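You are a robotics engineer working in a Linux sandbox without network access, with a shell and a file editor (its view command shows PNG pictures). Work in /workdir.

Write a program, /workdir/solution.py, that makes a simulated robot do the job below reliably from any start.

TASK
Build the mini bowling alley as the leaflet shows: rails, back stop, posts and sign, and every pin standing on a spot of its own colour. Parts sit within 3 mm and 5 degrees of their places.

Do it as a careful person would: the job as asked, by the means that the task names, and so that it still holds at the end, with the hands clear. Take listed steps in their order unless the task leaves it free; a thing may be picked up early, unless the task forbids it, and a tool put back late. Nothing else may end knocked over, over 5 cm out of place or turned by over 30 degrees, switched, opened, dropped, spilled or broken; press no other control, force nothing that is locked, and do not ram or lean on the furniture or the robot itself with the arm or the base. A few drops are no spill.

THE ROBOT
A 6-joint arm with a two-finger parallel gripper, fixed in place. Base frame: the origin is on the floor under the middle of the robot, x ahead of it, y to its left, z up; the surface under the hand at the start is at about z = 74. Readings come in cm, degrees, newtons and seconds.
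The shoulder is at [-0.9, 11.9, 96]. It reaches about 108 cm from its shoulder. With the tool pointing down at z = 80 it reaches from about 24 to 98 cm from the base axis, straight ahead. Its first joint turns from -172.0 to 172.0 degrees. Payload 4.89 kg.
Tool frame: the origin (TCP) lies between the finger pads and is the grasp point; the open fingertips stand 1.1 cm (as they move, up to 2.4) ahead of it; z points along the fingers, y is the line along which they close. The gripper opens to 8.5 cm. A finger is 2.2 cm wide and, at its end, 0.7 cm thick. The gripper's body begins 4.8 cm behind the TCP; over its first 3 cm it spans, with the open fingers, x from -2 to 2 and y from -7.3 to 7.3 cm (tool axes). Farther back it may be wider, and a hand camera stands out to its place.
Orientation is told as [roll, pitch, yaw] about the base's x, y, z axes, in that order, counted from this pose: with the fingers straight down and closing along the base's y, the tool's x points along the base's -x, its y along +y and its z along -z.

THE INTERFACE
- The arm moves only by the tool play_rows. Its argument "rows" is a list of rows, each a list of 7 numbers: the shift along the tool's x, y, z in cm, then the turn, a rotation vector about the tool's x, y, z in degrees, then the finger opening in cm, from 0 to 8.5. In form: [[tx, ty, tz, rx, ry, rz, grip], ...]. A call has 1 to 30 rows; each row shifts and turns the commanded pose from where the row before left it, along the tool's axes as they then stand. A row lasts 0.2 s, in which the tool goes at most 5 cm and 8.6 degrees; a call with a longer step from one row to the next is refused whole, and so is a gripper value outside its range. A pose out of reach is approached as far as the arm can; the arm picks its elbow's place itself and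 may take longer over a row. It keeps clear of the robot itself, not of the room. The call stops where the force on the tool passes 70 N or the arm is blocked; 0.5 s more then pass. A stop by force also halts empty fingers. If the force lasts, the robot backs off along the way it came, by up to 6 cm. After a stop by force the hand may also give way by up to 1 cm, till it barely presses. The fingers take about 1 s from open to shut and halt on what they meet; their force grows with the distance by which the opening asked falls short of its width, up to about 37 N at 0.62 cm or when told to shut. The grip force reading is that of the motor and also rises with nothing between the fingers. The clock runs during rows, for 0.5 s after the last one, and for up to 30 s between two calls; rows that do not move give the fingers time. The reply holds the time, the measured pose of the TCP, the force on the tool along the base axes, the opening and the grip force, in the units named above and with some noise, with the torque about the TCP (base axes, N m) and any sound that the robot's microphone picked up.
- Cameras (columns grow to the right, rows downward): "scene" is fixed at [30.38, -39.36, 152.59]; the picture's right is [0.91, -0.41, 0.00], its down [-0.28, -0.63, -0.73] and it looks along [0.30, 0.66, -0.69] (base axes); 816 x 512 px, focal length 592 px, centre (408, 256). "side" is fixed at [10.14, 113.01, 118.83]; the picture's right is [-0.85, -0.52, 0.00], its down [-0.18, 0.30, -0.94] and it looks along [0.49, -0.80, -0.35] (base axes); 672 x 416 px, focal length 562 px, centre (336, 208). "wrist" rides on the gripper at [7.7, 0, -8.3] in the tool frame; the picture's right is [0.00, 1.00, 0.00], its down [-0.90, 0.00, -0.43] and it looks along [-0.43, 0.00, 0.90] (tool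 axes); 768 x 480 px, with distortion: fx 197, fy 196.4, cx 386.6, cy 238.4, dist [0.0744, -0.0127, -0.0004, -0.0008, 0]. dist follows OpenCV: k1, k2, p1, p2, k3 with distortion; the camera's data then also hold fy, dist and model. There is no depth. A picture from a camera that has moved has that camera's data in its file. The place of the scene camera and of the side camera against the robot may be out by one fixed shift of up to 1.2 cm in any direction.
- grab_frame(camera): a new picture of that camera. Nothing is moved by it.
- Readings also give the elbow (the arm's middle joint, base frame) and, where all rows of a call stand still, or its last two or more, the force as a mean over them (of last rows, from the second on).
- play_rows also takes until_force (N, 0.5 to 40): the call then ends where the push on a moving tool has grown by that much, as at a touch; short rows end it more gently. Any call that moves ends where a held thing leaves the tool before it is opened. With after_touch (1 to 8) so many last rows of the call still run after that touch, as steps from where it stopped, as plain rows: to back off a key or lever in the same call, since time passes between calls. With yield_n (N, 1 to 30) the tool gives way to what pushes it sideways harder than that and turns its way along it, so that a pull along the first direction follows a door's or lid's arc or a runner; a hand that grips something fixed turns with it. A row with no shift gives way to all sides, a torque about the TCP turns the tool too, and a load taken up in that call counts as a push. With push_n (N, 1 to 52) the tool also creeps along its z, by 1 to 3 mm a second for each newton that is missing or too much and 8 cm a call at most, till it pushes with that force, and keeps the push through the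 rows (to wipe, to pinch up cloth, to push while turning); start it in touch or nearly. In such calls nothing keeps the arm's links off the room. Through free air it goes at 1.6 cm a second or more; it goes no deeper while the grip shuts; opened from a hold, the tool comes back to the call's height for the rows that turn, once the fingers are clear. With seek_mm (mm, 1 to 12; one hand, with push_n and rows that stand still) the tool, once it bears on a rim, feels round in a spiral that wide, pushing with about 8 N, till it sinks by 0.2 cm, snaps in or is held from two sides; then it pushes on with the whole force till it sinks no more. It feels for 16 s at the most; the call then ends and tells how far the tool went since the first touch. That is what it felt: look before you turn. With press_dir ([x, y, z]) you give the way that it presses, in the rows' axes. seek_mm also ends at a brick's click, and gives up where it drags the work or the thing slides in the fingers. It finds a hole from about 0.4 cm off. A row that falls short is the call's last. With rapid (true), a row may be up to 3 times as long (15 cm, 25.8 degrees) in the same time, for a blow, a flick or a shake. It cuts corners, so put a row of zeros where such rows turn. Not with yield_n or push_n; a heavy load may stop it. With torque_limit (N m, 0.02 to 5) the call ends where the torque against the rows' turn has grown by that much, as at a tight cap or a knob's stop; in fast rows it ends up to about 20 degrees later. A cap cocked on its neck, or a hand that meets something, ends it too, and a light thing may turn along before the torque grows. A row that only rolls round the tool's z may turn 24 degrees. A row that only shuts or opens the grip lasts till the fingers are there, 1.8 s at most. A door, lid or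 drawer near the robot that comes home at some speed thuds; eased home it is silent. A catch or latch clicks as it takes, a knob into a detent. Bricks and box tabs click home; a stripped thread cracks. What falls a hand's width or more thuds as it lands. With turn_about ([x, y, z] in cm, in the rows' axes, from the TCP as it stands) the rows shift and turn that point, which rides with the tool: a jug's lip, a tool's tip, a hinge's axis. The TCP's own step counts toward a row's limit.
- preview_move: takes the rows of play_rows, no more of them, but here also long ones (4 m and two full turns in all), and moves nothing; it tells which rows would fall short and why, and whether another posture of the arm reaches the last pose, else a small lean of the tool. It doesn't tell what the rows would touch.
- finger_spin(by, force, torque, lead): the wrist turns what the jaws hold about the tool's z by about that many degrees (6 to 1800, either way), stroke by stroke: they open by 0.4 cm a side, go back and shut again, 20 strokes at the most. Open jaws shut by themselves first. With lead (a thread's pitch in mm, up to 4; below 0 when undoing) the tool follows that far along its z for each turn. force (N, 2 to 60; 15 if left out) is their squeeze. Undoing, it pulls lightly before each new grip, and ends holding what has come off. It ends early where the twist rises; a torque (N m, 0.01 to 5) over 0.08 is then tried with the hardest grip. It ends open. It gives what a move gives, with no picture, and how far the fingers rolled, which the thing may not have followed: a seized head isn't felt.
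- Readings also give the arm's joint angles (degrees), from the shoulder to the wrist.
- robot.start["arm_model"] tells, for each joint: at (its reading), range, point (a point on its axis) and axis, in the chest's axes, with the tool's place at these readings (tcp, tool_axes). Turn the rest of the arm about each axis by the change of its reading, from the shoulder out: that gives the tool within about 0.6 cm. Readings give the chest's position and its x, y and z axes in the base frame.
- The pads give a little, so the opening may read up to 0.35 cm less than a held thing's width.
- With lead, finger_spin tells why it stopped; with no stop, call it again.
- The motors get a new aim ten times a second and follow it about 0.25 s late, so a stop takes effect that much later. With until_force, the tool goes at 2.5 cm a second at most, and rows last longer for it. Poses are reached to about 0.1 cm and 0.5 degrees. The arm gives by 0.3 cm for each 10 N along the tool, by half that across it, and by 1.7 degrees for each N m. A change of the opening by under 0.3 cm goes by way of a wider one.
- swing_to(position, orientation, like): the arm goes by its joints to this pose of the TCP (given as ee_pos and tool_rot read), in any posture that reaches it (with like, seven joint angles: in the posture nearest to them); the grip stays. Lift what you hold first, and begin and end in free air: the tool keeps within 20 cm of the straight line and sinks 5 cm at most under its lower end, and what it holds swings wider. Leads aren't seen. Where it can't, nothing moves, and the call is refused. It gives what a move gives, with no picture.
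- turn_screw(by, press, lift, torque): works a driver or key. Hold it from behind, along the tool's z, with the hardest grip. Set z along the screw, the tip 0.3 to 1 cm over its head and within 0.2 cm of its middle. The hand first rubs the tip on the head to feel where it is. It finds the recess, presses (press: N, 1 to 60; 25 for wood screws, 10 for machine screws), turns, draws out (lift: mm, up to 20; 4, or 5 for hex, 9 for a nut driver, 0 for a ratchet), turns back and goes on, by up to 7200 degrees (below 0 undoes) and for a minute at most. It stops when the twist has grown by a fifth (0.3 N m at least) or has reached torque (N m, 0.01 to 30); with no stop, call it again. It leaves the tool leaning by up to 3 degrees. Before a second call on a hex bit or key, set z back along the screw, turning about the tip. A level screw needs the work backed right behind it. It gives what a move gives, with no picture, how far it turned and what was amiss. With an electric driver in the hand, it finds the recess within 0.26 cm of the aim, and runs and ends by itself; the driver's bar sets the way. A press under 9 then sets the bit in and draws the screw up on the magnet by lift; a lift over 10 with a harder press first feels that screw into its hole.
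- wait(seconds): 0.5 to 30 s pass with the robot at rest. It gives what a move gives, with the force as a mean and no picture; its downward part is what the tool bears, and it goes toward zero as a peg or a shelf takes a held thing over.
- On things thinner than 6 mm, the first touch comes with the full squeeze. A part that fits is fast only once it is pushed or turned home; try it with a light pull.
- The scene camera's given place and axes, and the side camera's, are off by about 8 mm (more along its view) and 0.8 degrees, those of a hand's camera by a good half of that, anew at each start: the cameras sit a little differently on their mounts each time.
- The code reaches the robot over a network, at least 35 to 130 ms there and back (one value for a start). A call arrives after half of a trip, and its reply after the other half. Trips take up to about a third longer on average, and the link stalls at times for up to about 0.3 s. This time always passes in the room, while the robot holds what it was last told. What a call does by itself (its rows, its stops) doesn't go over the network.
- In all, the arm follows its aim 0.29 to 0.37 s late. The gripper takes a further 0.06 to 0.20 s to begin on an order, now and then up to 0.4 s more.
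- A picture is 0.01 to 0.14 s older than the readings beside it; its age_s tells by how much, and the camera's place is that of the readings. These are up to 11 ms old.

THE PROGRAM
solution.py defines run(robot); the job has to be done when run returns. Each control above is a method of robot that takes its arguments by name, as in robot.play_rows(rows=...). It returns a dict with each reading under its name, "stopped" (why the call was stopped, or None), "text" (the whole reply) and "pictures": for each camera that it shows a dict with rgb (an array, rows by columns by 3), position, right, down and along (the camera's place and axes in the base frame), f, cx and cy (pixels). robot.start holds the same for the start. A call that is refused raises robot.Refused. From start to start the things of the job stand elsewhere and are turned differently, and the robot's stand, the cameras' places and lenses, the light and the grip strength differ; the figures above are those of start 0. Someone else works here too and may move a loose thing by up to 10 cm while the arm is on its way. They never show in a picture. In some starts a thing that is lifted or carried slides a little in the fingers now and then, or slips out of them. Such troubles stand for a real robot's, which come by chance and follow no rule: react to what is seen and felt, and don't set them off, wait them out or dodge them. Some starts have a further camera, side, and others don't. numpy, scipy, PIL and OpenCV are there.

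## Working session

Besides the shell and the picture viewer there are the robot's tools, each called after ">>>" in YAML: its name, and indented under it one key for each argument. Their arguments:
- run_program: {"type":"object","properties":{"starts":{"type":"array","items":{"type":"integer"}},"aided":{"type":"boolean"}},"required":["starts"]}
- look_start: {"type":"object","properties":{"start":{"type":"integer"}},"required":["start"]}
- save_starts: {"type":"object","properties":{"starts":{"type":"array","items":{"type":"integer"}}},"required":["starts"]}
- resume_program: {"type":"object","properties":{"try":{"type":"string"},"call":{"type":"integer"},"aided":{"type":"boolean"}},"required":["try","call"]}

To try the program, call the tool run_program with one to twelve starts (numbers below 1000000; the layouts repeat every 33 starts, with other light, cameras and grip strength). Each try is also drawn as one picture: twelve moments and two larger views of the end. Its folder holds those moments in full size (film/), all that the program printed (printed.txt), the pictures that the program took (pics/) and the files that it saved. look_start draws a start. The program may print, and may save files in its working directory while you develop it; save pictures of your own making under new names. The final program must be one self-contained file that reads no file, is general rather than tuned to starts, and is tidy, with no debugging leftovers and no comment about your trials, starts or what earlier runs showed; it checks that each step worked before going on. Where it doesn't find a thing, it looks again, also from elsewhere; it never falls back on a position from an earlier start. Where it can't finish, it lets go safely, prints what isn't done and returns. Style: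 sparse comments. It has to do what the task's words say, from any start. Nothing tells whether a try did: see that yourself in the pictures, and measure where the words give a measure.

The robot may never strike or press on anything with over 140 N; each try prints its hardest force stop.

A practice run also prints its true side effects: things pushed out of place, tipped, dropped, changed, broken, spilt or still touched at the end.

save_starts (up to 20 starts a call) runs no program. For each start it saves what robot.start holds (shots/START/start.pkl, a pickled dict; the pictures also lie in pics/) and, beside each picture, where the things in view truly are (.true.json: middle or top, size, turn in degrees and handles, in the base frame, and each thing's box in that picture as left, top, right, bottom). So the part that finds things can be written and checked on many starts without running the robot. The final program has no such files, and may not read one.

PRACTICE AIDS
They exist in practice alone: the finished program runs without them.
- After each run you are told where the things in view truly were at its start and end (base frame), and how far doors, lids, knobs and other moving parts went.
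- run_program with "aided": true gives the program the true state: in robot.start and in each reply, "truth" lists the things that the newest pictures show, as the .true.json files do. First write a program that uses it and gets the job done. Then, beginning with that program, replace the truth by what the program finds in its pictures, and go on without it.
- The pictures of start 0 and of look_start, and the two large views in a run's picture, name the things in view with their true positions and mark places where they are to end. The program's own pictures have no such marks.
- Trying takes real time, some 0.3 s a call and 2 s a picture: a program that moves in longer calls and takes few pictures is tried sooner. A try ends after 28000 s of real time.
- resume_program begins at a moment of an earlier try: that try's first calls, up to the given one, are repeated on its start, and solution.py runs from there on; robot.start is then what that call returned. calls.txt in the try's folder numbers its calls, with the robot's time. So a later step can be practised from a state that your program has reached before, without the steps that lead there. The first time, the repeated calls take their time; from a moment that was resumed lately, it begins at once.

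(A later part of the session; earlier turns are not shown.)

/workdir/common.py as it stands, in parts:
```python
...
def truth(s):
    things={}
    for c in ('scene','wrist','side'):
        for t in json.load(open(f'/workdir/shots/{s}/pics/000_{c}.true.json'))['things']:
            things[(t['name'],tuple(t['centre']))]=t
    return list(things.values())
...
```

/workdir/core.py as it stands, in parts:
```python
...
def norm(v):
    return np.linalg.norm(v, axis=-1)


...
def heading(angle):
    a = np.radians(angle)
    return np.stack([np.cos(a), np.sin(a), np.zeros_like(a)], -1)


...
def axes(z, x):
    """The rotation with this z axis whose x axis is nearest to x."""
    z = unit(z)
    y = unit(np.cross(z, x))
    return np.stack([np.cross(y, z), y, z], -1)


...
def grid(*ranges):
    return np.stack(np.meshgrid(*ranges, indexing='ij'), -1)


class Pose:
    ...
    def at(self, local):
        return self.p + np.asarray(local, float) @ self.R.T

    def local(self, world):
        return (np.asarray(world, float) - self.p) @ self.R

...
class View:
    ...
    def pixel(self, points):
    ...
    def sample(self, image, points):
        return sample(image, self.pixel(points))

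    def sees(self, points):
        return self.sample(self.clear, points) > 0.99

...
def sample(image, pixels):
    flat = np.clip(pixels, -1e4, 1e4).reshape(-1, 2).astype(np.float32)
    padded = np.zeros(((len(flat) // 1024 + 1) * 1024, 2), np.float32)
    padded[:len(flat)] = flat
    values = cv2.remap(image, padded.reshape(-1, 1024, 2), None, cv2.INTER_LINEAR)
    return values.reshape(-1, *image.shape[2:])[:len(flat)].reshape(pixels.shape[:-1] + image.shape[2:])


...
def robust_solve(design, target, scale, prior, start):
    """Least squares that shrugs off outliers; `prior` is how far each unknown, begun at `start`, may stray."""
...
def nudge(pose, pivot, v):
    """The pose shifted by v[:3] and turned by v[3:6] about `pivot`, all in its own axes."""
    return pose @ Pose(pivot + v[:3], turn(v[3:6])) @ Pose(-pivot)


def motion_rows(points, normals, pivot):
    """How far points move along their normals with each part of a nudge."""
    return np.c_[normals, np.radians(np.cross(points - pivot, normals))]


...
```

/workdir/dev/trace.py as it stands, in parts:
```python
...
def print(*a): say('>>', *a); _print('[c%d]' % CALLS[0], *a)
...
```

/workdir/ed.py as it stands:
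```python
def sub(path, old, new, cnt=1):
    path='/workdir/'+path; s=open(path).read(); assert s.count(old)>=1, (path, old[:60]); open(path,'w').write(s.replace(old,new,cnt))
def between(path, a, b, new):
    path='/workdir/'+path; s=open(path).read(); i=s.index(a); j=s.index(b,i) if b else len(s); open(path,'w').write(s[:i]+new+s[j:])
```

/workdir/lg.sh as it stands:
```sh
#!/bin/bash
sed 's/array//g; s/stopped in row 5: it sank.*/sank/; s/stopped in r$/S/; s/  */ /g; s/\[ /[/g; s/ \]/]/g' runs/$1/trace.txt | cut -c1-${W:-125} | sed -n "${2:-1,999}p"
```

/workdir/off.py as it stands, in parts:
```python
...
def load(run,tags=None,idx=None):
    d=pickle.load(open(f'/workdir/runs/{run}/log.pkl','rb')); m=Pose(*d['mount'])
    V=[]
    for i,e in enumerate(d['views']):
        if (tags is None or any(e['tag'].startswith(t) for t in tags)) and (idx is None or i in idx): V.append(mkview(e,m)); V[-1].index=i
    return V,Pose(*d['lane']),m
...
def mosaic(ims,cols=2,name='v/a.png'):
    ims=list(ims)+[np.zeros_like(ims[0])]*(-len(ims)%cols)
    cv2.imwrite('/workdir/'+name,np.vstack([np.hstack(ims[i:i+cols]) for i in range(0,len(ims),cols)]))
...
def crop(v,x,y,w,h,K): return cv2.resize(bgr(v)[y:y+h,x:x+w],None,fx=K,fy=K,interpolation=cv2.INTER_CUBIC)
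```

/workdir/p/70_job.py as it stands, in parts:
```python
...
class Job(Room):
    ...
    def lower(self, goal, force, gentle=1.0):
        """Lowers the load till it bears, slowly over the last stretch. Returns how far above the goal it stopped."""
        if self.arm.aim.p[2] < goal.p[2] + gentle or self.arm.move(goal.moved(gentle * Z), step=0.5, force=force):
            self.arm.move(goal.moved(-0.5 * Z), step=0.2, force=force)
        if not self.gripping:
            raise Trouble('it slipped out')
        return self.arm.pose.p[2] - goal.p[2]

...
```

```bash
cd /workdir && cat p/50_find.py p/60_room.py; cat dev/trace.py; cat build.py; ls dev; cat off.py
```

```text
# ---------------------------------------------------------------- finding things

STAND_HEIGHT = 5.5


class Thing:
    def __init__(self, kind, pose):
        self.kind, self.pose, self.place = kind, pose, None
        self.moves, self.rechecked = 0, False

    @property
    def balls(self):
        balls = self.kind.balls()
        return np.c_[self.pose.at(balls[:, :3]), balls[:, 3]]

    @property
    def middle(self):
        return self.balls[:, :3].mean(0)

    @property
    def upright(self):
        return self.pose.z[2] > 0.9

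    @property
    def floor(self):
        return self.pose.p[2] if self.upright else self.pose.at(2 * Z)[2] - self.kind.radius

    def touches(self, other):
        if norm(self.pose.p - other.pose.p) > 30:
            return False
        balls = self.balls
        return min((solid.distance(balls[:, :3]) - balls[:, 3]).min() for solid in other.kind.solids(other.pose)) < 0.3

    def overlaps(self, other):
        return min(solid.distance(self.balls[:, :3]).min() for solid in other.kind.solids(other.pose)) < 0.2


def nearest_views(views, point, count=6):
    near = [view for view in views if view.sees(point) and norm(view.pose.p - point) < 50]
    return sorted(near, key=lambda view: norm(view.pose.p - point))[:count]


def fit_at_rest(views, thing, leeway=0.05):
    """A rod refitted as it stands or lies on its floor, and what share of its outline the views confirm."""
    views = nearest_views(views, thing.middle)
    if not views:
        return thing.pose, 0.0
    if thing.upright:
        pose, support = thing.kind.fit_top(views, thing.pose)
        if not support:
            pose, support = thing.kind.fit(views, thing.pose, (2, 2, leeway, 5 * leeway, 5 * leeway))
            return max((pose, support), thing.kind.fit_top(views, pose), key=lambda fit: fit[1])
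        return pose, support
    return thing.kind.fit(views, Pose(thing.pose.p, axes(thing.pose.z, Z)), (leeway, 2, 2, 20, 10 * leeway))


def has_gone(views, thing, least=0.45):
    views = nearest_views(views, thing.middle)
    if thing.upright and thing.kind.fit_top(views, thing.pose)[1]:
        return False
    covers = [thing.kind.cover(view, thing.pose) for view in views]
    covers = [cover for cover in covers if cover is not None]
    return bool(covers) and np.percentile(covers, 70) < least


def off_the_spots(view, lane, colour):
    weight = view.clear * open_to(view.chroma, colour)
    for spot in lane.at(SPOTS[np.array(SPOT_COLOURS) == colour]):
        rim = spot + (SPOT_RADIUS + 0.1) * heading(np.arange(0, 360, 20))
        if view.pose.local(rim)[:, 2].min() > 2:
            cv2.fillConvexPoly(weight, np.round(view.pixel(rim)).astype(np.int32), 0)
    return weight


def search_rods(views, lane, frame, size, kind, count, others):
    """Up to `count` rods of a kind, standing or lying in a patch of the table, apart from these other things."""
    floors = [TABLE, MAT, lane.p[2]]
    volume = Volume(views, lambda view: paint(view.chroma, kind.colour), frame, size,
                    lambda view: off_the_spots(view, lane, kind.colour))
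    guesses = kind.search(volume, False, floors, 0.4) + kind.search(volume, True, floors, 0.45)
    rivals = []
    for _, guess in sorted(guesses, key=lambda guess: -guess[0]):
        rough = Thing(kind, guess)
        if sum(support > 0.6 for support, _ in rivals) >= 4 * count \
                or any(rough.overlaps(thing) for support, thing in rivals if support > 0.6):
            continue
        poses = [guess] if rough.upright else [guess, guess @ Pose(kind.length * Z, turn(180 * X))]
        for pose, floor in itertools.product(poses, floors):
            thing = Thing(kind, pose.moved((floor - rough.floor) * Z))
            if len(nearest_views(views, thing.middle)) > 1 and abs(floor - rough.floor) < 1.5:
                thing.pose, support = fit_at_rest(views, thing)
                rivals.append((support, thing))
    found = []
    for support, thing in sorted(rivals, key=lambda rival: -rival[0]):
        if len(found) < count and support > 0.36 and not has_gone(views, thing) \
                and not any(thing.overlaps(other) for other in found + others):
            loose, better = fit_at_rest(views, thing, leeway=0.5)
            found.append(Thing(kind, loose if better > support + 0.08 else thing.pose))
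    return found


def update_pins(views, lane, frame, size, things):
    """The things, with their pins refitted, dropped where they have gone, and added to from a patch of the table."""
    sure, doubtful = [], []
    for thing in things:
        if thing.kind in PINS.values() and len(nearest_views(views, thing.middle)) > 1:
            pose, support = fit_at_rest(views, thing)
            if support < 0.4:
                doubtful += [] if has_gone(views, thing) else [thing]
                continue
            thing.pose = pose
        sure.append(thing)
    for colour, kind in PINS.items():
        lacking = SPOT_COLOURS.count(colour) - sum(thing.kind is kind for thing in sure)
        if lacking:
            found = search_rods(views, lane, frame, size, kind, lacking, sure)
            found += [thing for thing in doubtful if thing.kind is kind and not any(map(thing.overlaps, found))]
            sure += found[:lacking]
    return sure


def find_posts(views, lane, frame, size, count, others):
    volume = Volume(views, lambda view: paint(view.chroma, 'wood'), frame, size)
    found = []
    for _, pose in POST.search(volume, False, [MAT, lane.p[2]], 0.55):
        if len(found) < count and not any(map(Thing(POST, pose).overlaps, found + others)):
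            found.append(Thing(POST, pose))
    return found


def find_panels(speckle, kind, count, others):
    found = []
    for _, pose in itertools.islice(kind.search(speckle, 0.45), 8):
        thing = Thing(kind, pose)
        gaps = [solid.distance(thing.balls[:, :3]) for other in found + others for solid in other.kind.solids(other.pose)]
        if len(found) < count and (not gaps or np.mean(np.min(gaps, 0) < 1.5) < 0.4):
            found.append(thing)
    return found


def find_sign(views, frame, size):
    volume = Volume(views, lambda view: paint(view.chroma, 'teal'), frame, size)
    face = grid(np.linspace(-5.5, 5.5, 6), [0], [0.5, 1.2, 4.0, 4.7]).reshape(-1, 3)
    points = np.r_[face, face[::2] + 2 * Y, face[1::2] - 2 * Y]
    weights = np.r_[np.full(24, 1 / 24), np.full(24, -0.3 / 24)]
    for _, pose in volume.search(points, weights, np.arange(0, 180, 4), [TABLE, MAT], 0.1):
        return [Thing(SIGN, pose)]
    return []


def surface_points(views):
    """Points in space from the features that neighbouring views share."""
    sift, features, points = cv2.SIFT_create(500), [], []
    for view in views:
        grey = cv2.cvtColor(view.rgb, cv2.COLOR_RGB2GRAY).astype(np.uint8)
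        keys, looks = sift.detectAndCompute(grey, (view.clear * 255).astype(np.uint8))
        if len(keys) > 5:
            features.append((view.pose.p, view.ray([key.pt for key in keys]), looks))
    for (a, rays_a, looks_a), (b, rays_b, looks_b) in itertools.combinations(features, 2):
        for best, second in cv2.BFMatcher().knnMatch(looks_a, looks_b, k=2) if norm(a - b) < 24 else []:
            rays = np.array([rays_a[best.queryIdx], rays_b[best.trainIdx]])
            if best.distance < 0.8 * second.distance and angle_between(*rays) > 8:
                point, miss = meet(np.array([a, b]), rays)
                if miss[0] < 0.08 and (point - a) @ rays[0] > 5:
                    points.append(point)
    return np.reshape(points, (-1, 3))


def find_leaflet(views):
    """The leaflet's frame (x along its foot, y into it, z up its face) and its half width, or None."""
    points = surface_points(views)
    points = points[(points[:, 2] > TABLE + 8) & (points[:, 2] < TABLE + 30)]
    if len(points) < 30:
        return None
    trios = points[np.random.default_rng(0).integers(len(points), size=(400, 3))]
    normals = unit(np.cross(trios[:, 1] - trios[:, 0], trios[:, 2] - trios[:, 0]))
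    near = np.abs(((points - trios[:, :1]) * normals[:, None]).sum(-1)) < 0.4
    face = points[near[np.argmax(near.sum(1) * (np.abs(normals[:, 2]) < 0.8) * (norm(normals) > 0.5))]]
    if len(face) < 30:
        return None
    normal = np.linalg.svd(face - face.mean(0), full_matrices=False)[2][2]
    normal *= np.sign(normal @ (face.mean(0) - views[0].pose.p))
    along = unit(np.cross(normal, Z))
    frame = Pose(face.mean(0), axes(np.cross(along, normal), along))
    low, high = np.percentile(frame.local(face)[:, 0], [1, 99])
    return frame @ Pose([(low + high) / 2, 0, (TABLE - frame.p[2]) / frame.z[2]]), (high - low) / 2 + 1.3


def find_stand_end(views, level, start):
    """Where the wooden stand ends beyond one end of the leaflet; a wide guess where it does not show."""
    along = start + np.sign(start) * np.arange(0, 12, 0.1)
    points = level.at(grid(along, [5, 7, 9], [STAND_HEIGHT])[:, :, 0])
    for view in nearest_views(views, points[50, 1]):
        if level.local(view.pose.p)[0] / start > 1 and view.sees(points).all():
            wood = np.median(np.maximum(strength(view.sample(view.chroma, points), 'wood'), 0), 1)
            inner, outer = wood[5:20].mean(), np.median(wood[-25:])
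            if inner > outer + 0.12:
                return along[np.argmax(np.cumsum(wood - (inner + outer) / 2))]
    return along[85]


# ---------------------------------------------------------------- getting about

class Room:
    """Knows what stands on the table, and takes the hand about without touching it."""

    def __init__(self, robot):
        self.arm = Arm(robot)
        self.kin = self.arm.kin
        self.lane, self.things, self.fixtures = None, [], []
        self.held = self.grip = self.gauge = self.origin = self.first_sight = None

    def fence_off(self, views, leaflet, half):
        """Keeps the hand off the leaflet, its stand, and the wall and the sill behind them."""
        level = Pose(leaflet.p, axes(Z, leaflet.x))
        low, high = (find_stand_end(views, level, side * half) for side in (-1, 1))
        self.fixtures = [Solid(leaflet, (-half, 0, 6), (half, 25, 40)), Solid(level, (low, 3, 0), (high, 30, STAND_HEIGHT)),
                         Solid(level, (-200, 24, 0), (200, 99, 99)), Solid(level, (-200, 21, 28), (200, 99, 99))]

    def clearance(self, p, R, opening, floor, target=None):
        """The least gap, at each of these poses of the tool, between the hand with its load and all else.

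        The fingers may touch the target, and they alone may come down to a floor below the mat.
        """
        balls = hand_balls(opening)
        if self.held:
            load = self.held.kind.balls()
            balls = np.r_[balls, np.c_[self.grip.local(load[:, :3]), load[:, 3]]]
        points = np.concatenate([p[..., None, :] + balls[:, :3] @ np.swapaxes(R, -1, -2), self.kin.solve(p, R)[3]], -2)
        gaps = points[..., 2] - max(floor, MAT)
        gaps[..., :FINGER_BALLS] = points[..., :FINGER_BALLS, 2] - floor
        solids = [(solid, 0) for solid in self.fixtures]
        if self.lane:
            solids += [(Solid(self.lane, *box), 0) for box in LANE_BOXES]
        for thing in self.things:
            if thing is not self.held:
                solids += [(solid, FINGER_BALLS * (thing is target)) for solid in thing.kind.solids(thing.pose)]
        for solid, first in solids:
            if solid.distance(p).min() < 32:
                gaps[..., first:] = np.minimum(gaps[..., first:], solid.distance(points[..., first:, :]))
        return (gaps - np.r_[balls[:, 3], 6, 6, 6]).min(-1)

    def rate(self, tools, backs, opening, floor=MAT, target=None):
        """How much room the hand has on its straight way in to each pose, from `back` beside it; -inf out of reach."""
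        p, R = np.array([tool.p for tool in tools]), np.array([tool.R for tool in tools])
        p = p[:, None] + np.reshape(backs, (-1, 1, 3)) * np.array([0, 0.12, 0.3, 0.6, 1])[:, None]
        R = np.broadcast_to(R[:, None], p.shape + (3,))
        rooms = np.full(len(p), -np.inf)
        within = self.kin.spare(p, R).min(1) > 0.3
        if within.any():
            rooms[within] = self.clearance(p[within], R[within], opening, floor, target).min(1)
        return rooms

    def ways(self, start, goal):
        yield [goal]
        for pull, rise in itertools.product((0, 8, 18), (0, 5, 11, 20)):
            height = max(start.p[2], goal.p[2]) + rise
            yield [end.moved((height - end.p[2]) * Z - pull * self.outward(end.p)) for end in (start, goal)] + [goal]

    def outward(self, point):
        return unit((point - self.kin.base) * [1, 1, 0])

    def travel(self, goal):
        start, options = self.arm.aim, []
        opening = self.arm.opening if self.held else max(self.arm.opening, self.arm.grip)
        for way in self.ways(start, goal):
            legs = [self.kin.between(a, b, int(norm(b.p - a.p) / 1.5 + self.kin.between(a, b, 1)[2] / 5) + 1)
                    for a, b in zip([start] + way, way)]
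            p, R = np.concatenate([[start.p]] + [leg[0] for leg in legs]), np.concatenate([[start.R]] + [leg[1] for leg in legs])
            if self.kin.spare(p, R)[1:].min() < -0.5:
                continue
            gaps = self.clearance(p, R, opening, TABLE + 5)
            wanted = np.minimum(gaps[0] + 0.08 * norm(p - start.p), gaps[-1] + 0.08 * norm(p - goal.p))
            options.append(((gaps - np.minimum(wanted, 1.8)).min(), way))
            if options[-1][0] > -0.15:
                break
        shortfall, way = max(options, key=lambda option: option[0], default=(-np.inf, None))
        if shortfall < -1.2:
            raise Trouble('no free way for the hand')
        self.go(*way, step=3.0 if self.held else 4.5)

    def go(self, *goals, step=2.0):
        if not self.arm.move(*goals, step=step):
            raise Trouble(f'a move was stopped: {self.arm.stopped}')

    def station(self, eye, points, facings=np.arange(0, 360, 30), leans=(0, 20, 40), pulls=np.arange(0, 33, 3)):
        """A pose of the tool that puts the camera at or near `eye` with these points in the open, or None."""
        mount, out = self.arm.mount, self.outward(eye)
        turns = [turn(lean * np.cross(out, Z)) @ axes(-Z, -heading(facing)) for lean in leans for facing in facings]
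        wide, tall = (1.0, 0.4) if np.ndim(points) == 1 else (1.55, 0.55)
        for pull in pulls:
            tools = [Pose(eye - pull * out - R @ mount.p, R) for R in turns]
            sights = np.array([(tool @ mount).local(np.atleast_2d(points)) for tool in tools])
            across, down = sights[..., :2].T / np.maximum(sights[..., 2].T, 1e-3)
            fine = ((np.abs(across) < wide) & (np.abs(down + 0.4) < tall)).all(0)
            fine &= self.rate(tools, 0 * Z, self.arm.grip, TABLE + 5) > 1.5
            if fine.any():
                return min(itertools.compress(tools, fine),
                           key=lambda tool: self.kin.between(self.arm.aim, tool, 1)[2] + 4 * angle_between(tool.z, -Z))

    def pictures(self, sights, **options):
        """Views from as many of these (eye, point) pairs as can be reached."""
        views = []
        for eye, point in sights:
            tool = self.station(eye, point, **options)
            if tool:
                self.travel(tool)
                views.append(self.arm.picture())
        return views

    def look_round(self, point, count=4, height=24):
        first = bearing(self.arm.aim.p - point)
        return self.pictures([(point + 10 * heading(first + 360 * i / count) + height * Z, point) for i in range(count)])

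    def follow_lane(self, views):
        """Takes up any shift of the board, which lies loose, with all that is built on it."""
        lane, hub = track_lane(views, self.lane), self.lane.at(SPOTS.mean(0))
        for view in sorted(views, key=lambda view: norm(view.pose.p - hub))[:2]:
            if not lane:
                score, guess = search_lane(view, hub, 22, 0.3)
                lane = score > 0.3 and track_lane(views, guess)
        if lane and (norm(lane.at(SPOTS) - self.lane.at(SPOTS)).max() > 0.08 or angle_between(lane.x, self.lane.x) > 0.3):
            for thing in self.things:
                if thing.place:
                    thing.pose = lane @ self.lane.inverse() @ thing.pose
            self.lane = lane
        return bool(lane)
import functools as _ft, traceback as _tb
T0 = _time.time(); CALLS = [0]; NOW = [0]; TRUTH = [None]; JOB = []
_print = print
def say(*a):
    with open('trace.txt', 'a') as f: _print('[%d c%d p%d]' % (_time.time() - T0, CALLS[0], len(LOG)), *a, file=f)
def print(*a): say('>>', *a); _print('[c%d]' % CALLS[0], *a)
def verdict(j, robot):
    T = {}
    for cam in ('scene', 'wrist'):
        for t in robot.grab_frame(camera=cam).get('truth') or []: T[t['name'], tuple(t['centre'])] = t
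    if not T: return
    out = []
    for p in [p for st in STAGES for p in st]:
        key = {'post': 'post', 'rail': 'rail', 'back stop': 'back', 'sign': 'sign'}.get(p.kind.name, p.kind.name.split()[0])
        mid = p.pose.at({'post': 6.7, 'rail': 3.0, 'back': 4.1, 'sign': 2.75}.get(key, 4.2) * Z)
        c = [(norm(j.lane.local(t['centre']) - mid), t['tilt']) for t in T.values() if key in t['name']]
        out.append('%s%.2f%s' % (key[0], min(c)[0], '/%d' % min(c)[1] if min(c)[1] > 1 else '') if c else key[0] + '?')
    print('errors', ' '.join(out))
class Abort(BaseException): pass
LIMIT = [750, 3]
class _Count:
    def __init__(s, r): s.r = r; s.start = r.start; s.Refused = r.Refused
    def __getattr__(s, n):
        f = getattr(s.r, n)
        def g(**k):
            if CALLS[0] > LIMIT[0]: raise Abort('call limit')
            CALLS[0] += 1; rep = f(**k); TRUTH[0] = rep.get('truth') or TRUTH[0]; return rep
        return g
def true_of(kind, pose):
    if not TRUTH[0]: return ''
    mid = pose.at(kind.length / 2 * Z) if isinstance(kind, Rod) else pose.at(kind.top_line[:, 1].max() / 2 * Z)
    key = {'post': 'post', 'rail': 'rail', 'back stop': 'back', 'sign': 'sign'}.get(kind.name, kind.name.split()[0])
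    c = [t for t in TRUTH[0] if key in t['name']]
    if not c: return 'not in truth'
    t = min(c, key=lambda t: norm(mid - t['centre']))
    yaw = '' if isinstance(kind, Rod) else ' dyaw %.1f' % ((bearing(pose.x) - t['yaw'] + 90) % 180 - 90)
    return 'e%s t%.1f/%s%s' % ((mid - t['centre']) @ JOB[0].lane.R, angle_between(pose.z, Z), t['tilt'], yaw)
def _wrap(cls, name, after=None, before=None):
    f = getattr(cls, name)
    @_ft.wraps(f)
    def g(self, *a, **k):
        old = TAG[0]; TAG[0] = name
        pre = before(self, *a, **k) if before else None
        try: r = f(self, *a, **k)
        finally: TAG[0] = old
        if after: after(self, r, pre, *a, **k)
        return r
    setattr(cls, name, g)
def _loc(j, p): return j.lane.local(p)
def _gr(j): return j.grip
def _note(**k): LOG[-1].update(k)
def _P(p): return (p.p, p.R)
def _load(j, r, g0):
    d = g0 @ j.grip.inverse()
    _note(kind=j.held.kind.name, pose=_P(j.arm.pose @ g0.inverse()), pivot=g0.at(PAD), first=j.first_sight[0].index, first_pose=_P(j.first_sight[1]))
    say('load', j.held.kind.name, 'None' if g0 is j.grip else 'd %s %s' % (d.p, rotvec_of(d.R)), 'at', _loc(j, r.p), true_of(j.held.kind, r))
_wrap(Job, 'look_at_load', _load, _gr)
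_wrap(Job, 'look_at_panel', lambda j, r, pre, t: say('panel', t.kind.name, r, _loc(j, t.pose.p), 'yaw %.1f' % (bearing(t.pose.x) - bearing(j.lane.x)), true_of(t.kind, t.pose)))
_locate = Panel.locate
def _ploc(k, views, pose): LOG[views[-1].index].update(kind=k.name, pose=_P(pose), views=[v.index for v in views]); return _locate(k, views, pose)
Panel.locate = _ploc
_wrap(Job, 'take', None, lambda j, t, tool, back, gauge, lift: (_note(kind=t.kind.name, pose=_P(t.pose)) if isinstance(t.kind, Rod) else 0, say("take", t.kind.name, _loc(j, t.pose.p), 'tilt %.0f' % angle_between(tool.z, -t.pose.z), 'open %.1f' % j.arm.grip, true_of(t.kind, t.pose))))
_wrap(Job, 'lower', lambda j, r, pre, *a, **k: say('lower short %.2f' % r, 'F', j.arm.force @ j.lane.R, (j.arm.stopped or '')[:12]))
_wrap(Arm, 'feel_for_gap', lambda a, r, p0, *x: say('seek', (a.pose.p - p0.p) @ JOB[0].lane.R, a.stopped), lambda a, *x: a.pose)
_wrap(Job, 'take_stock', lambda j, r, pre, v: say('stock', ' '.join(t.kind.name[:2] + ('' if t.upright else 'L') + ('*' if t.place else '') for t in j.things)))
_wrap(Job, 'look_at_pins', lambda j, r, pre, v: say('pins', ' '.join('%s%s%s(%.2f,%.2f)' % (t.kind.name[0], '' if t.upright else 'L', '*' if t.place else '', *(_loc(j, t.pose.p) - (t.place.pose.p if t.place else 0))[:2]) for t in j.things if t.kind in PINS.values())))
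_wrap(Room, 'follow_lane', lambda j, r, l0, v: l0 is not j.lane and say('lane moved', l0.local(j.lane.p), '%.2f' % (bearing(j.lane.x) - bearing(l0.x))), lambda j, v: j.lane)
_wrap(Job, 'look_at_post', lambda j, r, pre, t: say('post', true_of(t.kind, t.pose)))
_wrap(Job, 'sweep'); _wrap(Job, 'take_rod'); _wrap(Job, 'set_pin'); _wrap(Job, 'find_lane', lambda j, r, pre: say('lane', j.lane.p, '%.2f' % bearing(j.lane.x)))
def _lg(j):
    say('let_go'); LIMIT[1] -= 1
    if LIMIT[1] < 0: raise Abort('troubles')
_wrap(Job, 'let_go', None, _lg)
def _panel_pre(j, t): return t.pose

_init = Job.__init__
def _ji(self, robot): _init(self, robot); JOB.append(self)
Job.__init__ = _ji
_run = run
def run(robot):
    try: _run(_Count(robot))
    except Abort as a: print('ABORT', a)
    except Exception: print(_tb.format_exc())
    finally:
        j = JOB[0]
        if j.lane: verdict(j, robot); dump(lane=_P(j.lane), mount=_P(j.arm.mount))
        say('end')
import glob,sys
dev=len(sys.argv)>1
parts=sorted(glob.glob('/workdir/p/[0-9]*.py'))
src=''.join(open(f).read() for f in parts)
open('/workdir/core.py','w').write(src)
if dev: src+=''.join('\n\n'+open(f'/workdir/dev/{n}.py').read() for n in sys.argv[1:])
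open('/workdir/solution.py','w').write(src)
print(len(src.splitlines()),'lines', 'DEV' if dev else 'FINAL')
flick.py
log.py
panels.py
survey.py
trace.py
from core import *
from common import *
import time,glob
np.set_printoptions(suppress=True,precision=2,linewidth=220)
def mkview(e,mount):
    pic=dict(e['pic']); pic['rgb']=cv2.imdecode(pic['rgb'],1)
    class R:
        def grab_frame(s,camera): return {'pictures':{'wrist':pic}}
    a=Arm.__new__(Arm); a.robot=R(); a.pose=Pose(*e['tool']); a.opening=e['opening']; a.mount=mount
    v=a.picture(); v.tag=e['tag']; v.truth=e['truth']; v.opening=e['opening']; return v
def load(run,tags=None,idx=None):
    d=pickle.load(open(f'/workdir/runs/{run}/log.pkl','rb')); m=Pose(*d['mount'])
    V=[]
    for i,e in enumerate(d['views']):
        if (tags is None or any(e['tag'].startswith(t) for t in tags)) and (idx is None or i in idx): V.append(mkview(e,m)); V[-1].index=i
    return V,Pose(*d['lane']),m
def bgr(v): return np.ascontiguousarray(v.rgb[...,::-1].astype(np.uint8))
S13=[2,4,8,9,13,20,25,28]
_D={}
def raw(run):
    if run not in _D: _D[run]=pickle.load(open(f'/workdir/runs/{run}/log.pkl','rb'))
    return _D[run]
def get(run,i):
    d=raw(run); e=d['views'][i]; v=mkview(e,Pose(*d['mount'])); v.index=i; v.e=e
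    v.guess=Pose(*e['pose']) if 'pose' in e else None
    return v
def tagged(run,tag,kind=''):
    return [i for i,e in enumerate(raw(run)['views']) if e['tag']==tag and kind in e.get('kind','')]
def mosaic(ims,cols=2,name='v/a.png'):
    ims=list(ims)+[np.zeros_like(ims[0])]*(-len(ims)%cols)
    cv2.imwrite('/workdir/'+name,np.vstack([np.hstack(ims[i:i+cols]) for i in range(0,len(ims),cols)]))
def dots(im,v,pts,col=(0,0,255),K=1,o=(0,0)):
    for a in v.pixel(np.reshape(pts,(-1,3))): cv2.circle(im,(int(round((a[0]-o[0]+.5)*K-.5)),int(round((a[1]-o[1]+.5)*K-.5))),1,col,-1)
    return im
def crop(v,x,y,w,h,K): return cv2.resize(bgr(v)[y:y+h,x:x+w],None,fx=K,fy=K,interpolation=cv2.INTER_CUBIC)
```

```bash
cd /workdir && python - <<'E'
from ed import sub as S
S('p/70_job.py',"short = self.lower(goal, 4)\n","short = self.lower(goal, 4, gentle=2.3)\n")
E
cat common.py; python - <<'E'
from common import *
for s in range(33):
    T=truth(s)
    T=T if isinstance(T,list) else list(T.values())
    for t in T:
        if 'sign' in t['name']:
            print(s,t)
E
ls runs/ | tail -40; ./lg.sh 021_start2 1,200 | tail -30
```

```text
import numpy as np, pickle, json, cv2
def truth(s):
    things={}
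    for c in ('scene','wrist','side'):
        for t in json.load(open(f'/workdir/shots/{s}/pics/000_{c}.true.json'))['things']:
            things[(t['name'],tuple(t['centre']))]=t
    return list(things.values())
def true_lane(s):
    T=truth(s); b=[t for t in T if t['name']=='back stop'][0]; r=[t for t in T if t['name']=='side rail']
    a=np.radians(b['yaw']); 
    rc=np.mean([t['centre'] for t in r],0)[:2]
    for a in (a,a+np.pi):
        X=np.array([np.cos(a),np.sin(a)]);Y=np.array([-X[1],X[0]])
        if (rc-b['centre'][:2])@Y>0: break
    o=np.array(b['centre'][:2])-7.6*X+26.5*Y
    return np.r_[o,76.3],a
0 {'name': 'strike sign', 'centre': [67.3, -4.2, 77.6], 'size': [15.6, 1.6, 5.5], 'yaw': 6.0, 'tilt': 0, 'foot_top_z': [74.9, 80.4]}
1 {'name': 'strike sign', 'centre': [53.3, -21.0, 77.6], 'size': [15.6, 1.6, 5.5], 'yaw': -179.0, 'tilt': 0, 'foot_top_z': [74.9, 80.4], 'box': [440, 152, 496, 183]}
2 {'name': 'strike sign', 'centre': [53.6, -20.1, 75.3], 'size': [15.6, 1.6, 5.5], 'yaw': 64.0, 'tilt': 90, 'foot_top_z': [73.9, 76.6], 'box': [458, 170, 524, 186]}
3 {'name': 'strike sign', 'centre': [66.5, -16.5, 77.6], 'size': [15.6, 1.6, 5.5], 'yaw': 0.0, 'tilt': 0, 'foot_top_z': [74.9, 80.4], 'box': [472, 326, 560, 395]}
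4 {'name': 'strike sign', 'centre': [88.8, -1.6, 76.7], 'size': [15.6, 1.6, 5.5], 'yaw': -150.0, 'tilt': 0, 'foot_top_z': [74.0, 79.5], 'box': [443, 154, 480, 186]}
5 {'name': 'strike sign', 'centre': [11.1, -87.7, 76.7], 'size': [15.6, 1.6, 5.5], 'yaw': 162.0, 'tilt': 0, 'foot_top_z': [74.0, 79.5], 'box': [534, 293, 558, 369]}
6 {'name': 'strike sign', 'centre': [60.7, -13.2, 77.6], 'size': [15.6, 1.6, 5.5], 'yaw': -171.0, 'tilt': 0, 'foot_top_z': [74.9, 80.4], 'box': [392, 344, 524, 416]}
7 {'name': 'strike sign', 'centre': [57.9, -6.0, 77.6], 'size': [15.6, 1.6, 5.5], 'yaw': 25.0, 'tilt': 0, 'foot_top_z': [74.9, 80.4], 'box': [415, 190, 443, 211]}
8 {'name': 'strike sign', 'centre': [65.7, -4.2, 77.6], 'size': [15.6, 1.6, 5.5], 'yaw': 173.0, 'tilt': 0, 'foot_top_z': [74.9, 80.4], 'box': [445, 300, 532, 364]}
9 {'name': 'strike sign', 'centre': [54.4, -30.5, 77.3], 'size': [15.6, 1.6, 5.5], 'yaw': 40.0, 'tilt': 11, 'foot_top_z': [73.9, 80.6], 'box': [519, 296, 569, 399]}
10 {'name': 'strike sign', 'centre': [64.3, -56.9, 77.6], 'size': [15.6, 1.6, 5.5], 'yaw': 14.0, 'tilt': 0, 'foot_top_z': [74.9, 80.4], 'box': [476, 271, 504, 325]}
11 {'name': 'strike sign', 'centre': [14.2, -71.5, 77.6], 'size': [15.6, 1.6, 5.5], 'yaw': 5.0, 'tilt': 0, 'foot_top_z': [74.9, 80.4], 'box': [333, 335, 391, 416]}
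12 {'name': 'strike sign', 'centre': [61.3, -27.2, 77.3], 'size': [15.6, 1.6, 5.5], 'yaw': 112.0, 'tilt': 4, 'foot_top_z': [74.0, 80.5], 'box': [433, 166, 447, 198]}
13 {'name': 'strike sign', 'centre': [9.0, -77.9, 77.6], 'size': [15.6, 1.6, 5.5], 'yaw': -46.0, 'tilt': 0, 'foot_top_z': [74.9, 80.4], 'box': [433, 158, 479, 185]}
14 {'name': 'strike sign', 'centre': [66.6, -64.4, 76.7], 'size': [15.6, 1.6, 5.5], 'yaw': 151.0, 'tilt': 0, 'foot_top_z': [74.0, 79.5], 'box': [488, 334, 597, 386]}
15 {'name': 'strike sign', 'centre': [54.2, -26.3, 77.6], 'size': [15.6, 1.6, 5.5], 'yaw': -106.0, 'tilt': 0, 'foot_top_z': [74.9, 80.4], 'box': [429, 140, 457, 170]}
16 {'name': 'strike sign', 'centre': [57.6, -15.9, 77.6], 'size': [15.6, 1.6, 5.5], 'yaw': 5.0, 'tilt': 0, 'foot_top_z': [74.9, 80.4], 'box': [430, 283, 492, 335]}
17 {'name': 'strike sign', 'centre': [62.0, -27.6, 76.7], 'size': [15.6, 1.6, 5.5], 'yaw': -159.0, 'tilt': 0, 'foot_top_z': [74.0, 79.5], 'box': [426, 197, 478, 219]}
18 {'name': 'strike sign', 'centre': [56.7, -61.5, 77.6], 'size': [15.6, 1.6, 5.5], 'yaw': 7.0, 'tilt': 0, 'foot_top_z': [74.9, 80.4], 'box': [446, 145, 501, 172]}
19 {'name': 'strike sign', 'centre': [53.3, -25.3, 77.6], 'size': [15.6, 1.6, 5.5], 'yaw': 106.0, 'tilt': 0, 'foot_top_z': [74.9, 80.4], 'box': [440, 336, 571, 416]}
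20 {'name': 'strike sign', 'centre': [58.2, -20.7, 77.6], 'size': [15.6, 1.6, 5.5], 'yaw': -124.0, 'tilt': 0, 'foot_top_z': [74.9, 80.4], 'box': [474, 276, 517, 336]}
21 {'name': 'strike sign', 'centre': [54.8, -4.9, 77.6], 'size': [15.6, 1.6, 5.5], 'yaw': 180.0, 'tilt': 0, 'foot_top_z': [74.9, 80.4], 'box': [393, 286, 459, 337]}
22 {'name': 'strike sign', 'centre': [62.6, -16.1, 77.6], 'size': [15.6, 1.6, 5.5], 'yaw': 16.0, 'tilt': 0, 'foot_top_z': [74.9, 80.4], 'box': [399, 322, 483, 408]}
23 {'name': 'strike sign', 'centre': [11.6, -73.7, 77.6], 'size': [15.6, 1.6, 5.5], 'yaw': -43.0, 'tilt': 0, 'foot_top_z': [74.9, 80.4], 'box': [424, 323, 505, 397]}
24 {'name': 'strike sign', 'centre': [66.5, -6.5, 77.6], 'size': [15.6, 1.6, 5.5], 'yaw': 0.0, 'tilt': 0, 'foot_top_z': [74.9, 80.4], 'box': [489, 306, 562, 379]}
25 {'name': 'strike sign', 'centre': [65.8, -12.6, 77.6], 'size': [15.6, 1.6, 5.5], 'yaw': 1.0, 'tilt': 0, 'foot_top_z': [74.9, 80.4], 'box': [407, 287, 478, 336]}
26 {'name': 'strike sign', 'centre': [52.0, -27.1, 76.7], 'size': [15.6, 1.6, 5.5], 'yaw': 2.0, 'tilt': 0, 'foot_top_z': [74.0, 79.5], 'box': [484, 197, 549, 227]}
27 {'name': 'strike sign', 'centre': [66.5, -11.5, 77.6], 'size': [15.6, 1.6, 5.5], 'yaw': 0.0, 'tilt': 0, 'foot_top_z': [74.9, 80.4], 'box': [406, 283, 459, 315]}
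28 {'name': 'strike sign', 'centre': [54.7, -12.4, 77.6], 'size': [15.6, 1.6, 5.5], 'yaw': 77.0, 'tilt': 0, 'foot_top_z': [74.9, 80.4], 'box': [422, 197, 463, 225]}
29 {'name': 'strike sign', 'centre': [54.8, -2.7, 77.6], 'size': [15.6, 1.6, 5.5], 'yaw': -174.0, 'tilt': 0, 'foot_top_z': [74.9, 80.4], 'box': [359, 302, 440, 348]}
30 {'name': 'strike sign', 'centre': [57.5, -26.6, 77.6], 'size': [15.6, 1.6, 5.5], 'yaw': 175.0, 'tilt': 0, 'foot_top_z': [74.9, 80.4], 'box': [496, 186, 555, 225]}
31 {'name': 'strike sign', 'centre': [54.5, -15.2, 77.6], 'size': [15.6, 1.6, 5.5], 'yaw': -165.0, 'tilt': 0, 'foot_top_z': [74.9, 80.4], 'box': [440, 212, 479, 236]}
32 {'name': 'strike sign', 'centre': [56.0, -21.7, 77.6], 'size': [15.6, 1.6, 5.5], 'yaw': 173.0, 'tilt': 0, 'foot_top_z': [74.9, 80.4], 'box': [427, 171, 486, 202]}
011_start0
012_start0
013_start13
013_start2
013_start20
013_start25
013_start28
013_start4
013_start8
013_start9
014_start0
014_start8
015_start0
015_start13
015_start25
015_start8
016_start12
016_start25
016_start8
016_start9
017_start25
017_start4
017_start8
017_start9
021_start15
021_start17
021_start2
021_start20
021_start24
021_start25
021_start31
021_start8
022_start17
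022_start20
022_start24
022_start25
023_start0
023_start33
023_start66
023_start99
[783 c119 p48] load back stop d [-0.02 0. -0.01] [0. 0.15 -0.] at [-0.08 -16.78 -0.06] e[0.01 0.02 -0.02] t0.0/0 dyaw 0.0
[792 c126 p50] panel back stop True [-0.02 -16.81 -0.08] yaw 0.0 e[0.06 -0.1 -0.04] t0.2/0 dyaw 0.1
[799 c132 p53] post e[-0.03 0.1 -0.04] t0.2/0
[806 c138 p56] post e[-0.03 0.04 -0.1] t0.2/0
[808 c140 p57] take post [2.55 -38.38 -1.53] tilt 0 open 2.8 e[-0.03 0.1 -0.04] t0.2/0
[820 c148 p59] load post d [0.07 -0.01 -0.] [0.04 -0.23 0.] at [-7.05 -19.97 7.92] e[-0.04 -0.03 -0.09] t0.5/0
[823 c150 p59] lower short -0.53 F [0.2 0.3 0.2] 
[826 c152 p59] lower short -0.11 F [-0.8 1. 0.6] S
[831 c156 p60] take post [8.53 -38.47 -1.59] tilt 0 open 2.8 e[-0.03 0.04 -0.1] t0.2/0
[840 c163 p62] load post d [-0.19 0.01 -0.] [0.08 0.82 -0.] at [6.95 -20.07 8.04] e[-0.03 -0.06 -0.17] t0.8/0
[843 c165 p62] lower short -0.54 F [0.3 -0.1 0.5] 
[846 c167 p62] lower short -0.22 F [-0.5 -0.9 0.] S
[856 c175 p65] panel sign False [-2.4 -46.8 -2.34] yaw 64.0 e[1.43 -0.7 1.45] t0.0/90 dyaw 0.1
[856 c175 p65] >> sign: it does not show where it was
[856 c175 p65] let_go
[911 c225 p89] stock bl bl bl bl gr gr gr ye ye re ra* ra* ba* po* po* si
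[919 c231 p92] panel sign False [-5.2 -45.6 -2.34] yaw 64.0 e[-1.37 0.5 1.45] t0.0/90 dyaw 0.1
[919 c231 p92] >> sign: it does not show where it was
[919 c231 p92] let_go
[977 c281 p116] stock bl bl bl bl gr gr gr ye ye re ra* ra* ba* po* po* si
[990 c289 p120] panel sign False [-4.66 -45.66 -1.44] yaw 62.3 e[-0.83 0.44 2.35] t0.0/90 dyaw -1.6
[990 c289 p120] >> sign: it does not show where it was
[990 c289 p120] let_go
[1052 c339 p144] stock bl bl bl bl gr gr gr ye ye re ra* ra* ba* po* po* si
[1063 c345 p147] panel sign False [-5.2 -45.6 -2.34] yaw 64.0 e[-1.37 0.5 1.45] t0.0/90 dyaw 0.1
[1063 c345 p147] >> sign: it does not show where it was
[1063 c345 p147] let_go
[1063 c345 p147] >> ABORT troubles
[1066 c345 p147] >> errors r0.09 r0.07 b0.11 p0.04 p0.10 s29.52/90 b38.43 b39.04 b40.15 b40.90 g40.85 g39.06 g37.72 y44.91 y4
[1066 c345 p147] end
```

```bash
cd /workdir && cat > t34.py <<'E'
from off import *
V,lane,m=load('021_start2')
c=np.array([53.6,-20.1,75.3])
near=sorted([v for v in V if v.sees(c)],key=lambda v:norm(v.pose.p-c))
print([(v.index,v.tag,(v.pose.p-c).round(0)) for v in near[:14]])
ims=[]
for v in near[:12:2]:
    x,y=v.pixel(c).astype(int); x=np.clip(x-130,0,768-260); y=np.clip(y-90,0,480-180)
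    ims.append(crop(v,x,y,260,180,2.5))
mosaic(ims,2)
E
python t34.py
```

```text
[(89, 'look_at_panel', array([-3., -3., 18.])), (90, 'look_at_panel', array([ 1.,  5., 18.])), (144, 'look_at_panel', array([-3., -4., 18.])), (145, 'look_at_panel', array([ 1.,  5., 18.])), (63, 'look_at_panel', array([ 4.,  3., 18.])), (62, 'look_at_panel', array([-0., -5., 18.])), (116, 'look_at_panel', array([-4., -3., 19.])), (117, 'look_at_panel', array([ 0.,  5., 19.])), (57, 'take', array([10.,  1., 19.])), (91, 'look_at_panel', array([-3., -4., 21.])), (146, 'look_at_panel', array([-3., -4., 21.])), (64, 'look_at_panel', array([-0., -5., 22.])), (118, 'look_at_panel', array([-4., -3., 22.])), (119, 'look_at_panel', array([ 2.,  4., 22.]))]
```

View /workdir/v/a.png

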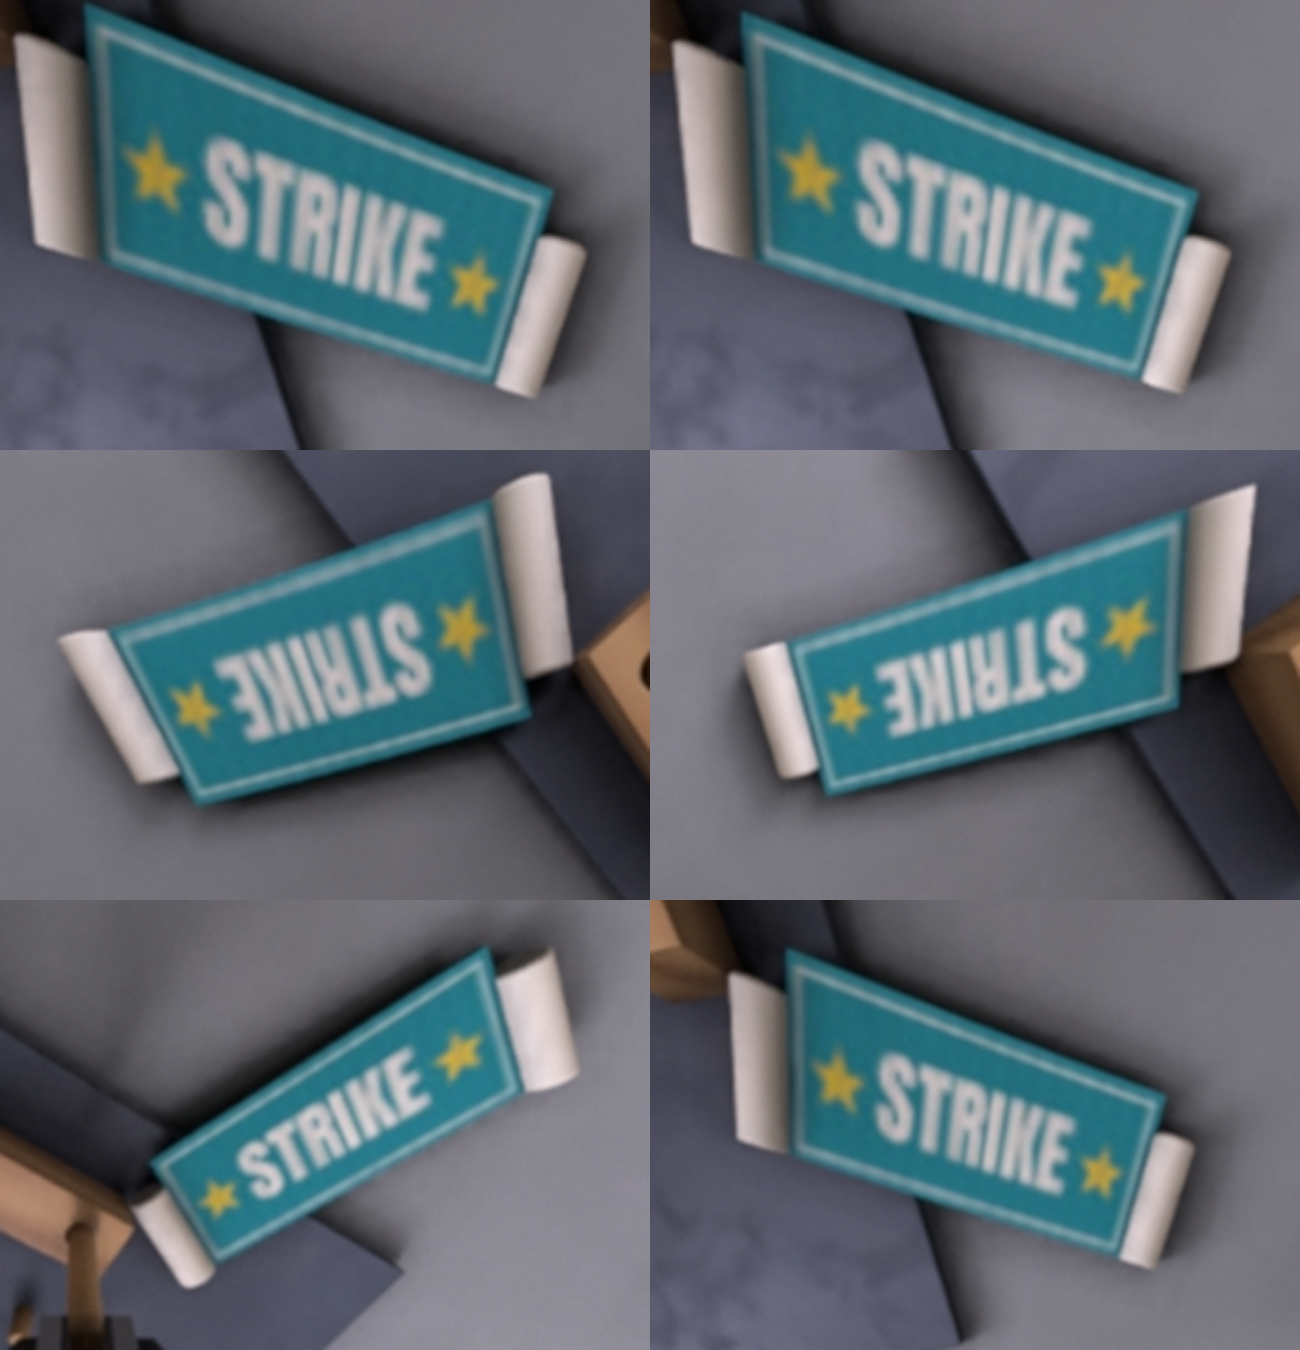

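```bash
cd /workdir && cat > t35.py <<'E'
from off import *
V,lane,m=load('021_start2')
c=np.array([53.6,-20.1,75.3])
near=sorted([v for v in V if v.sees(c) and v.index<66],key=lambda v:norm(v.pose.p-c))[:6]
print([(v.index,v.tag,(v.pose.p-c).round(0)) for v in near])
def lines(view,pose,hx,hz,span):
    u=np.linspace(-.85,.85,9)
    pts=np.array([(s*hx,0,2.75+t*hz) for s in(-1,1) for t in u[::2]]+[(t*hx,0,2.75+s*hz) for s in(-1,1) for t in u])
    nrm=np.array([s*X for s in(-1,1) for t in u[::2]]+[s*Z for s in(-1,1) for t in u])
    t=np.arange(-span-.24,span+.241,.03)
    P=pose.at(pts[:,None]+nrm[:,None]*t[:,None]+0.2*Y*np.sign(pose.local(view.pose.p)[1]))
    L=np.sqrt(view.sample(view.rgb[...,0],P)+8)
    ridge=np.minimum(L[:,8:-8]-L[:,:-16],L[:,8:-8]-L[:,16:]); t=t[8:-8]
    w=np.maximum(ridge-.6*ridge.max(1,keepdims=True),0)+1e-9
    return pts,nrm,w@t/w.sum(1),ridge.max(1)
best=None
for up in (1,-1):
    x=heading(64.); z=up*np.cross(Z,x); pose=Pose(c-2.75*z,axes(z,x))
    hx,hz=5.85,2.4
    for span in(.6,.5,.3,.25,.25):
        A=[];b=[]
        for v in near:
            p,n,o,r=lines(v,pose,hx,hz,span)
            ray=p-pose.local(v.pose.p); N=n-Y*((n*ray).sum(1)/ray[:,1])[:,None]
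            k=r>.5
            A.append(np.c_[motion_rows(p,N,2.75*Z),np.abs(n[:,0]),np.abs(n[:,2])][k]); b.append(o[k])
        A=np.concatenate(A);b=np.concatenate(b)
        v,miss=robust_solve(A,b,.04,np.r_[1,1,1,10,10,10,1,1],np.zeros(8))
        pose=nudge(pose,2.75*Z,v); hx+=v[6]; hz+=v[7]
        print(len(b),v,np.median(miss),np.mean(miss<.1))
    print(pose.at(2.75*Z),pose.R,hx,hz)
    if up==1:
        ims=[]
        for v in near[:4]:
            g=grid(np.arange(7,-1.5,-.025),np.arange(-9,9,.025))
            P=pose.at(np.dstack([g[...,1],0*g[...,0]+.2*np.sign(pose.local(v.pose.p)[1]),g[...,0]]))
            ims.append(v.sample(v.rgb,P)[...,::-1].astype(np.uint8).copy())
            for zz in range(0,7): cv2.line(ims[-1],(0,int((7-zz)*40)),(30,int((7-zz)*40)),(0,0,255))
        mosaic(ims,2)
E
python t35.py
```

```text
[(63, 'look_at_panel', array([ 4.,  3., 18.])), (62, 'look_at_panel', array([-0., -5., 18.])), (57, 'take', array([10.,  1., 19.])), (64, 'look_at_panel', array([-0., -5., 22.])), (45, 'take', array([ 4., 19., 15.])), (56, 'take_rod', array([11.,  1., 24.]))]
148 [-0.    0.04  0.04  0.46  0.06 -3.8  -0.01 -0.  ] 0.014500135704878946 0.9932432432432432
148 [ 0.02  0.01  0.    0.09 -0.04  0.26  0.02  0.  ] 0.014321844284415923 1.0
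148 [-0.   -0.    0.    0.01 -0.   -0.01 -0.   -0.  ] 0.014027071077477134 1.0
148 [ 0.    0.   -0.   -0.01 -0.   -0.01  0.    0.  ] 0.014209290669174092 1.0
148 [ 0.    0.   -0.    0.01  0.   -0.    0.   -0.  ] 0.014180310535700829 1.0
[ 53.57 -20.07  75.25] [[ 0.44  0.02 -0.9 ]
 [ 0.9   0.06  0.44]
 [ 0.06 -1.    0.01]] 5.851269070273421 2.397088452613127
148 [-0.   -0.04 -0.04  0.46 -0.06  3.8  -0.01 -0.  ] 0.014500135704879017 0.9932432432432432
148 [ 0.02 -0.01 -0.    0.09  0.04 -0.26  0.02  0.  ] 0.014321844284415918 1.0
148 [-0.    0.   -0.    0.01  0.    0.01 -0.   -0.  ] 0.014027071077477138 1.0
148 [ 0.   -0.    0.   -0.01  0.    0.01  0.    0.  ] 0.014209290669174104 1.0
148 [ 0.   -0.    0.    0.01 -0.    0.    0.   -0.  ] 0.014180310535700829 1.0
[ 53.57 -20.07  75.25] [[ 0.44 -0.02  0.9 ]
 [ 0.9  -0.06 -0.44]
 [ 0.06  1.   -0.01]] 5.851269070273421 2.3970884526131275
```

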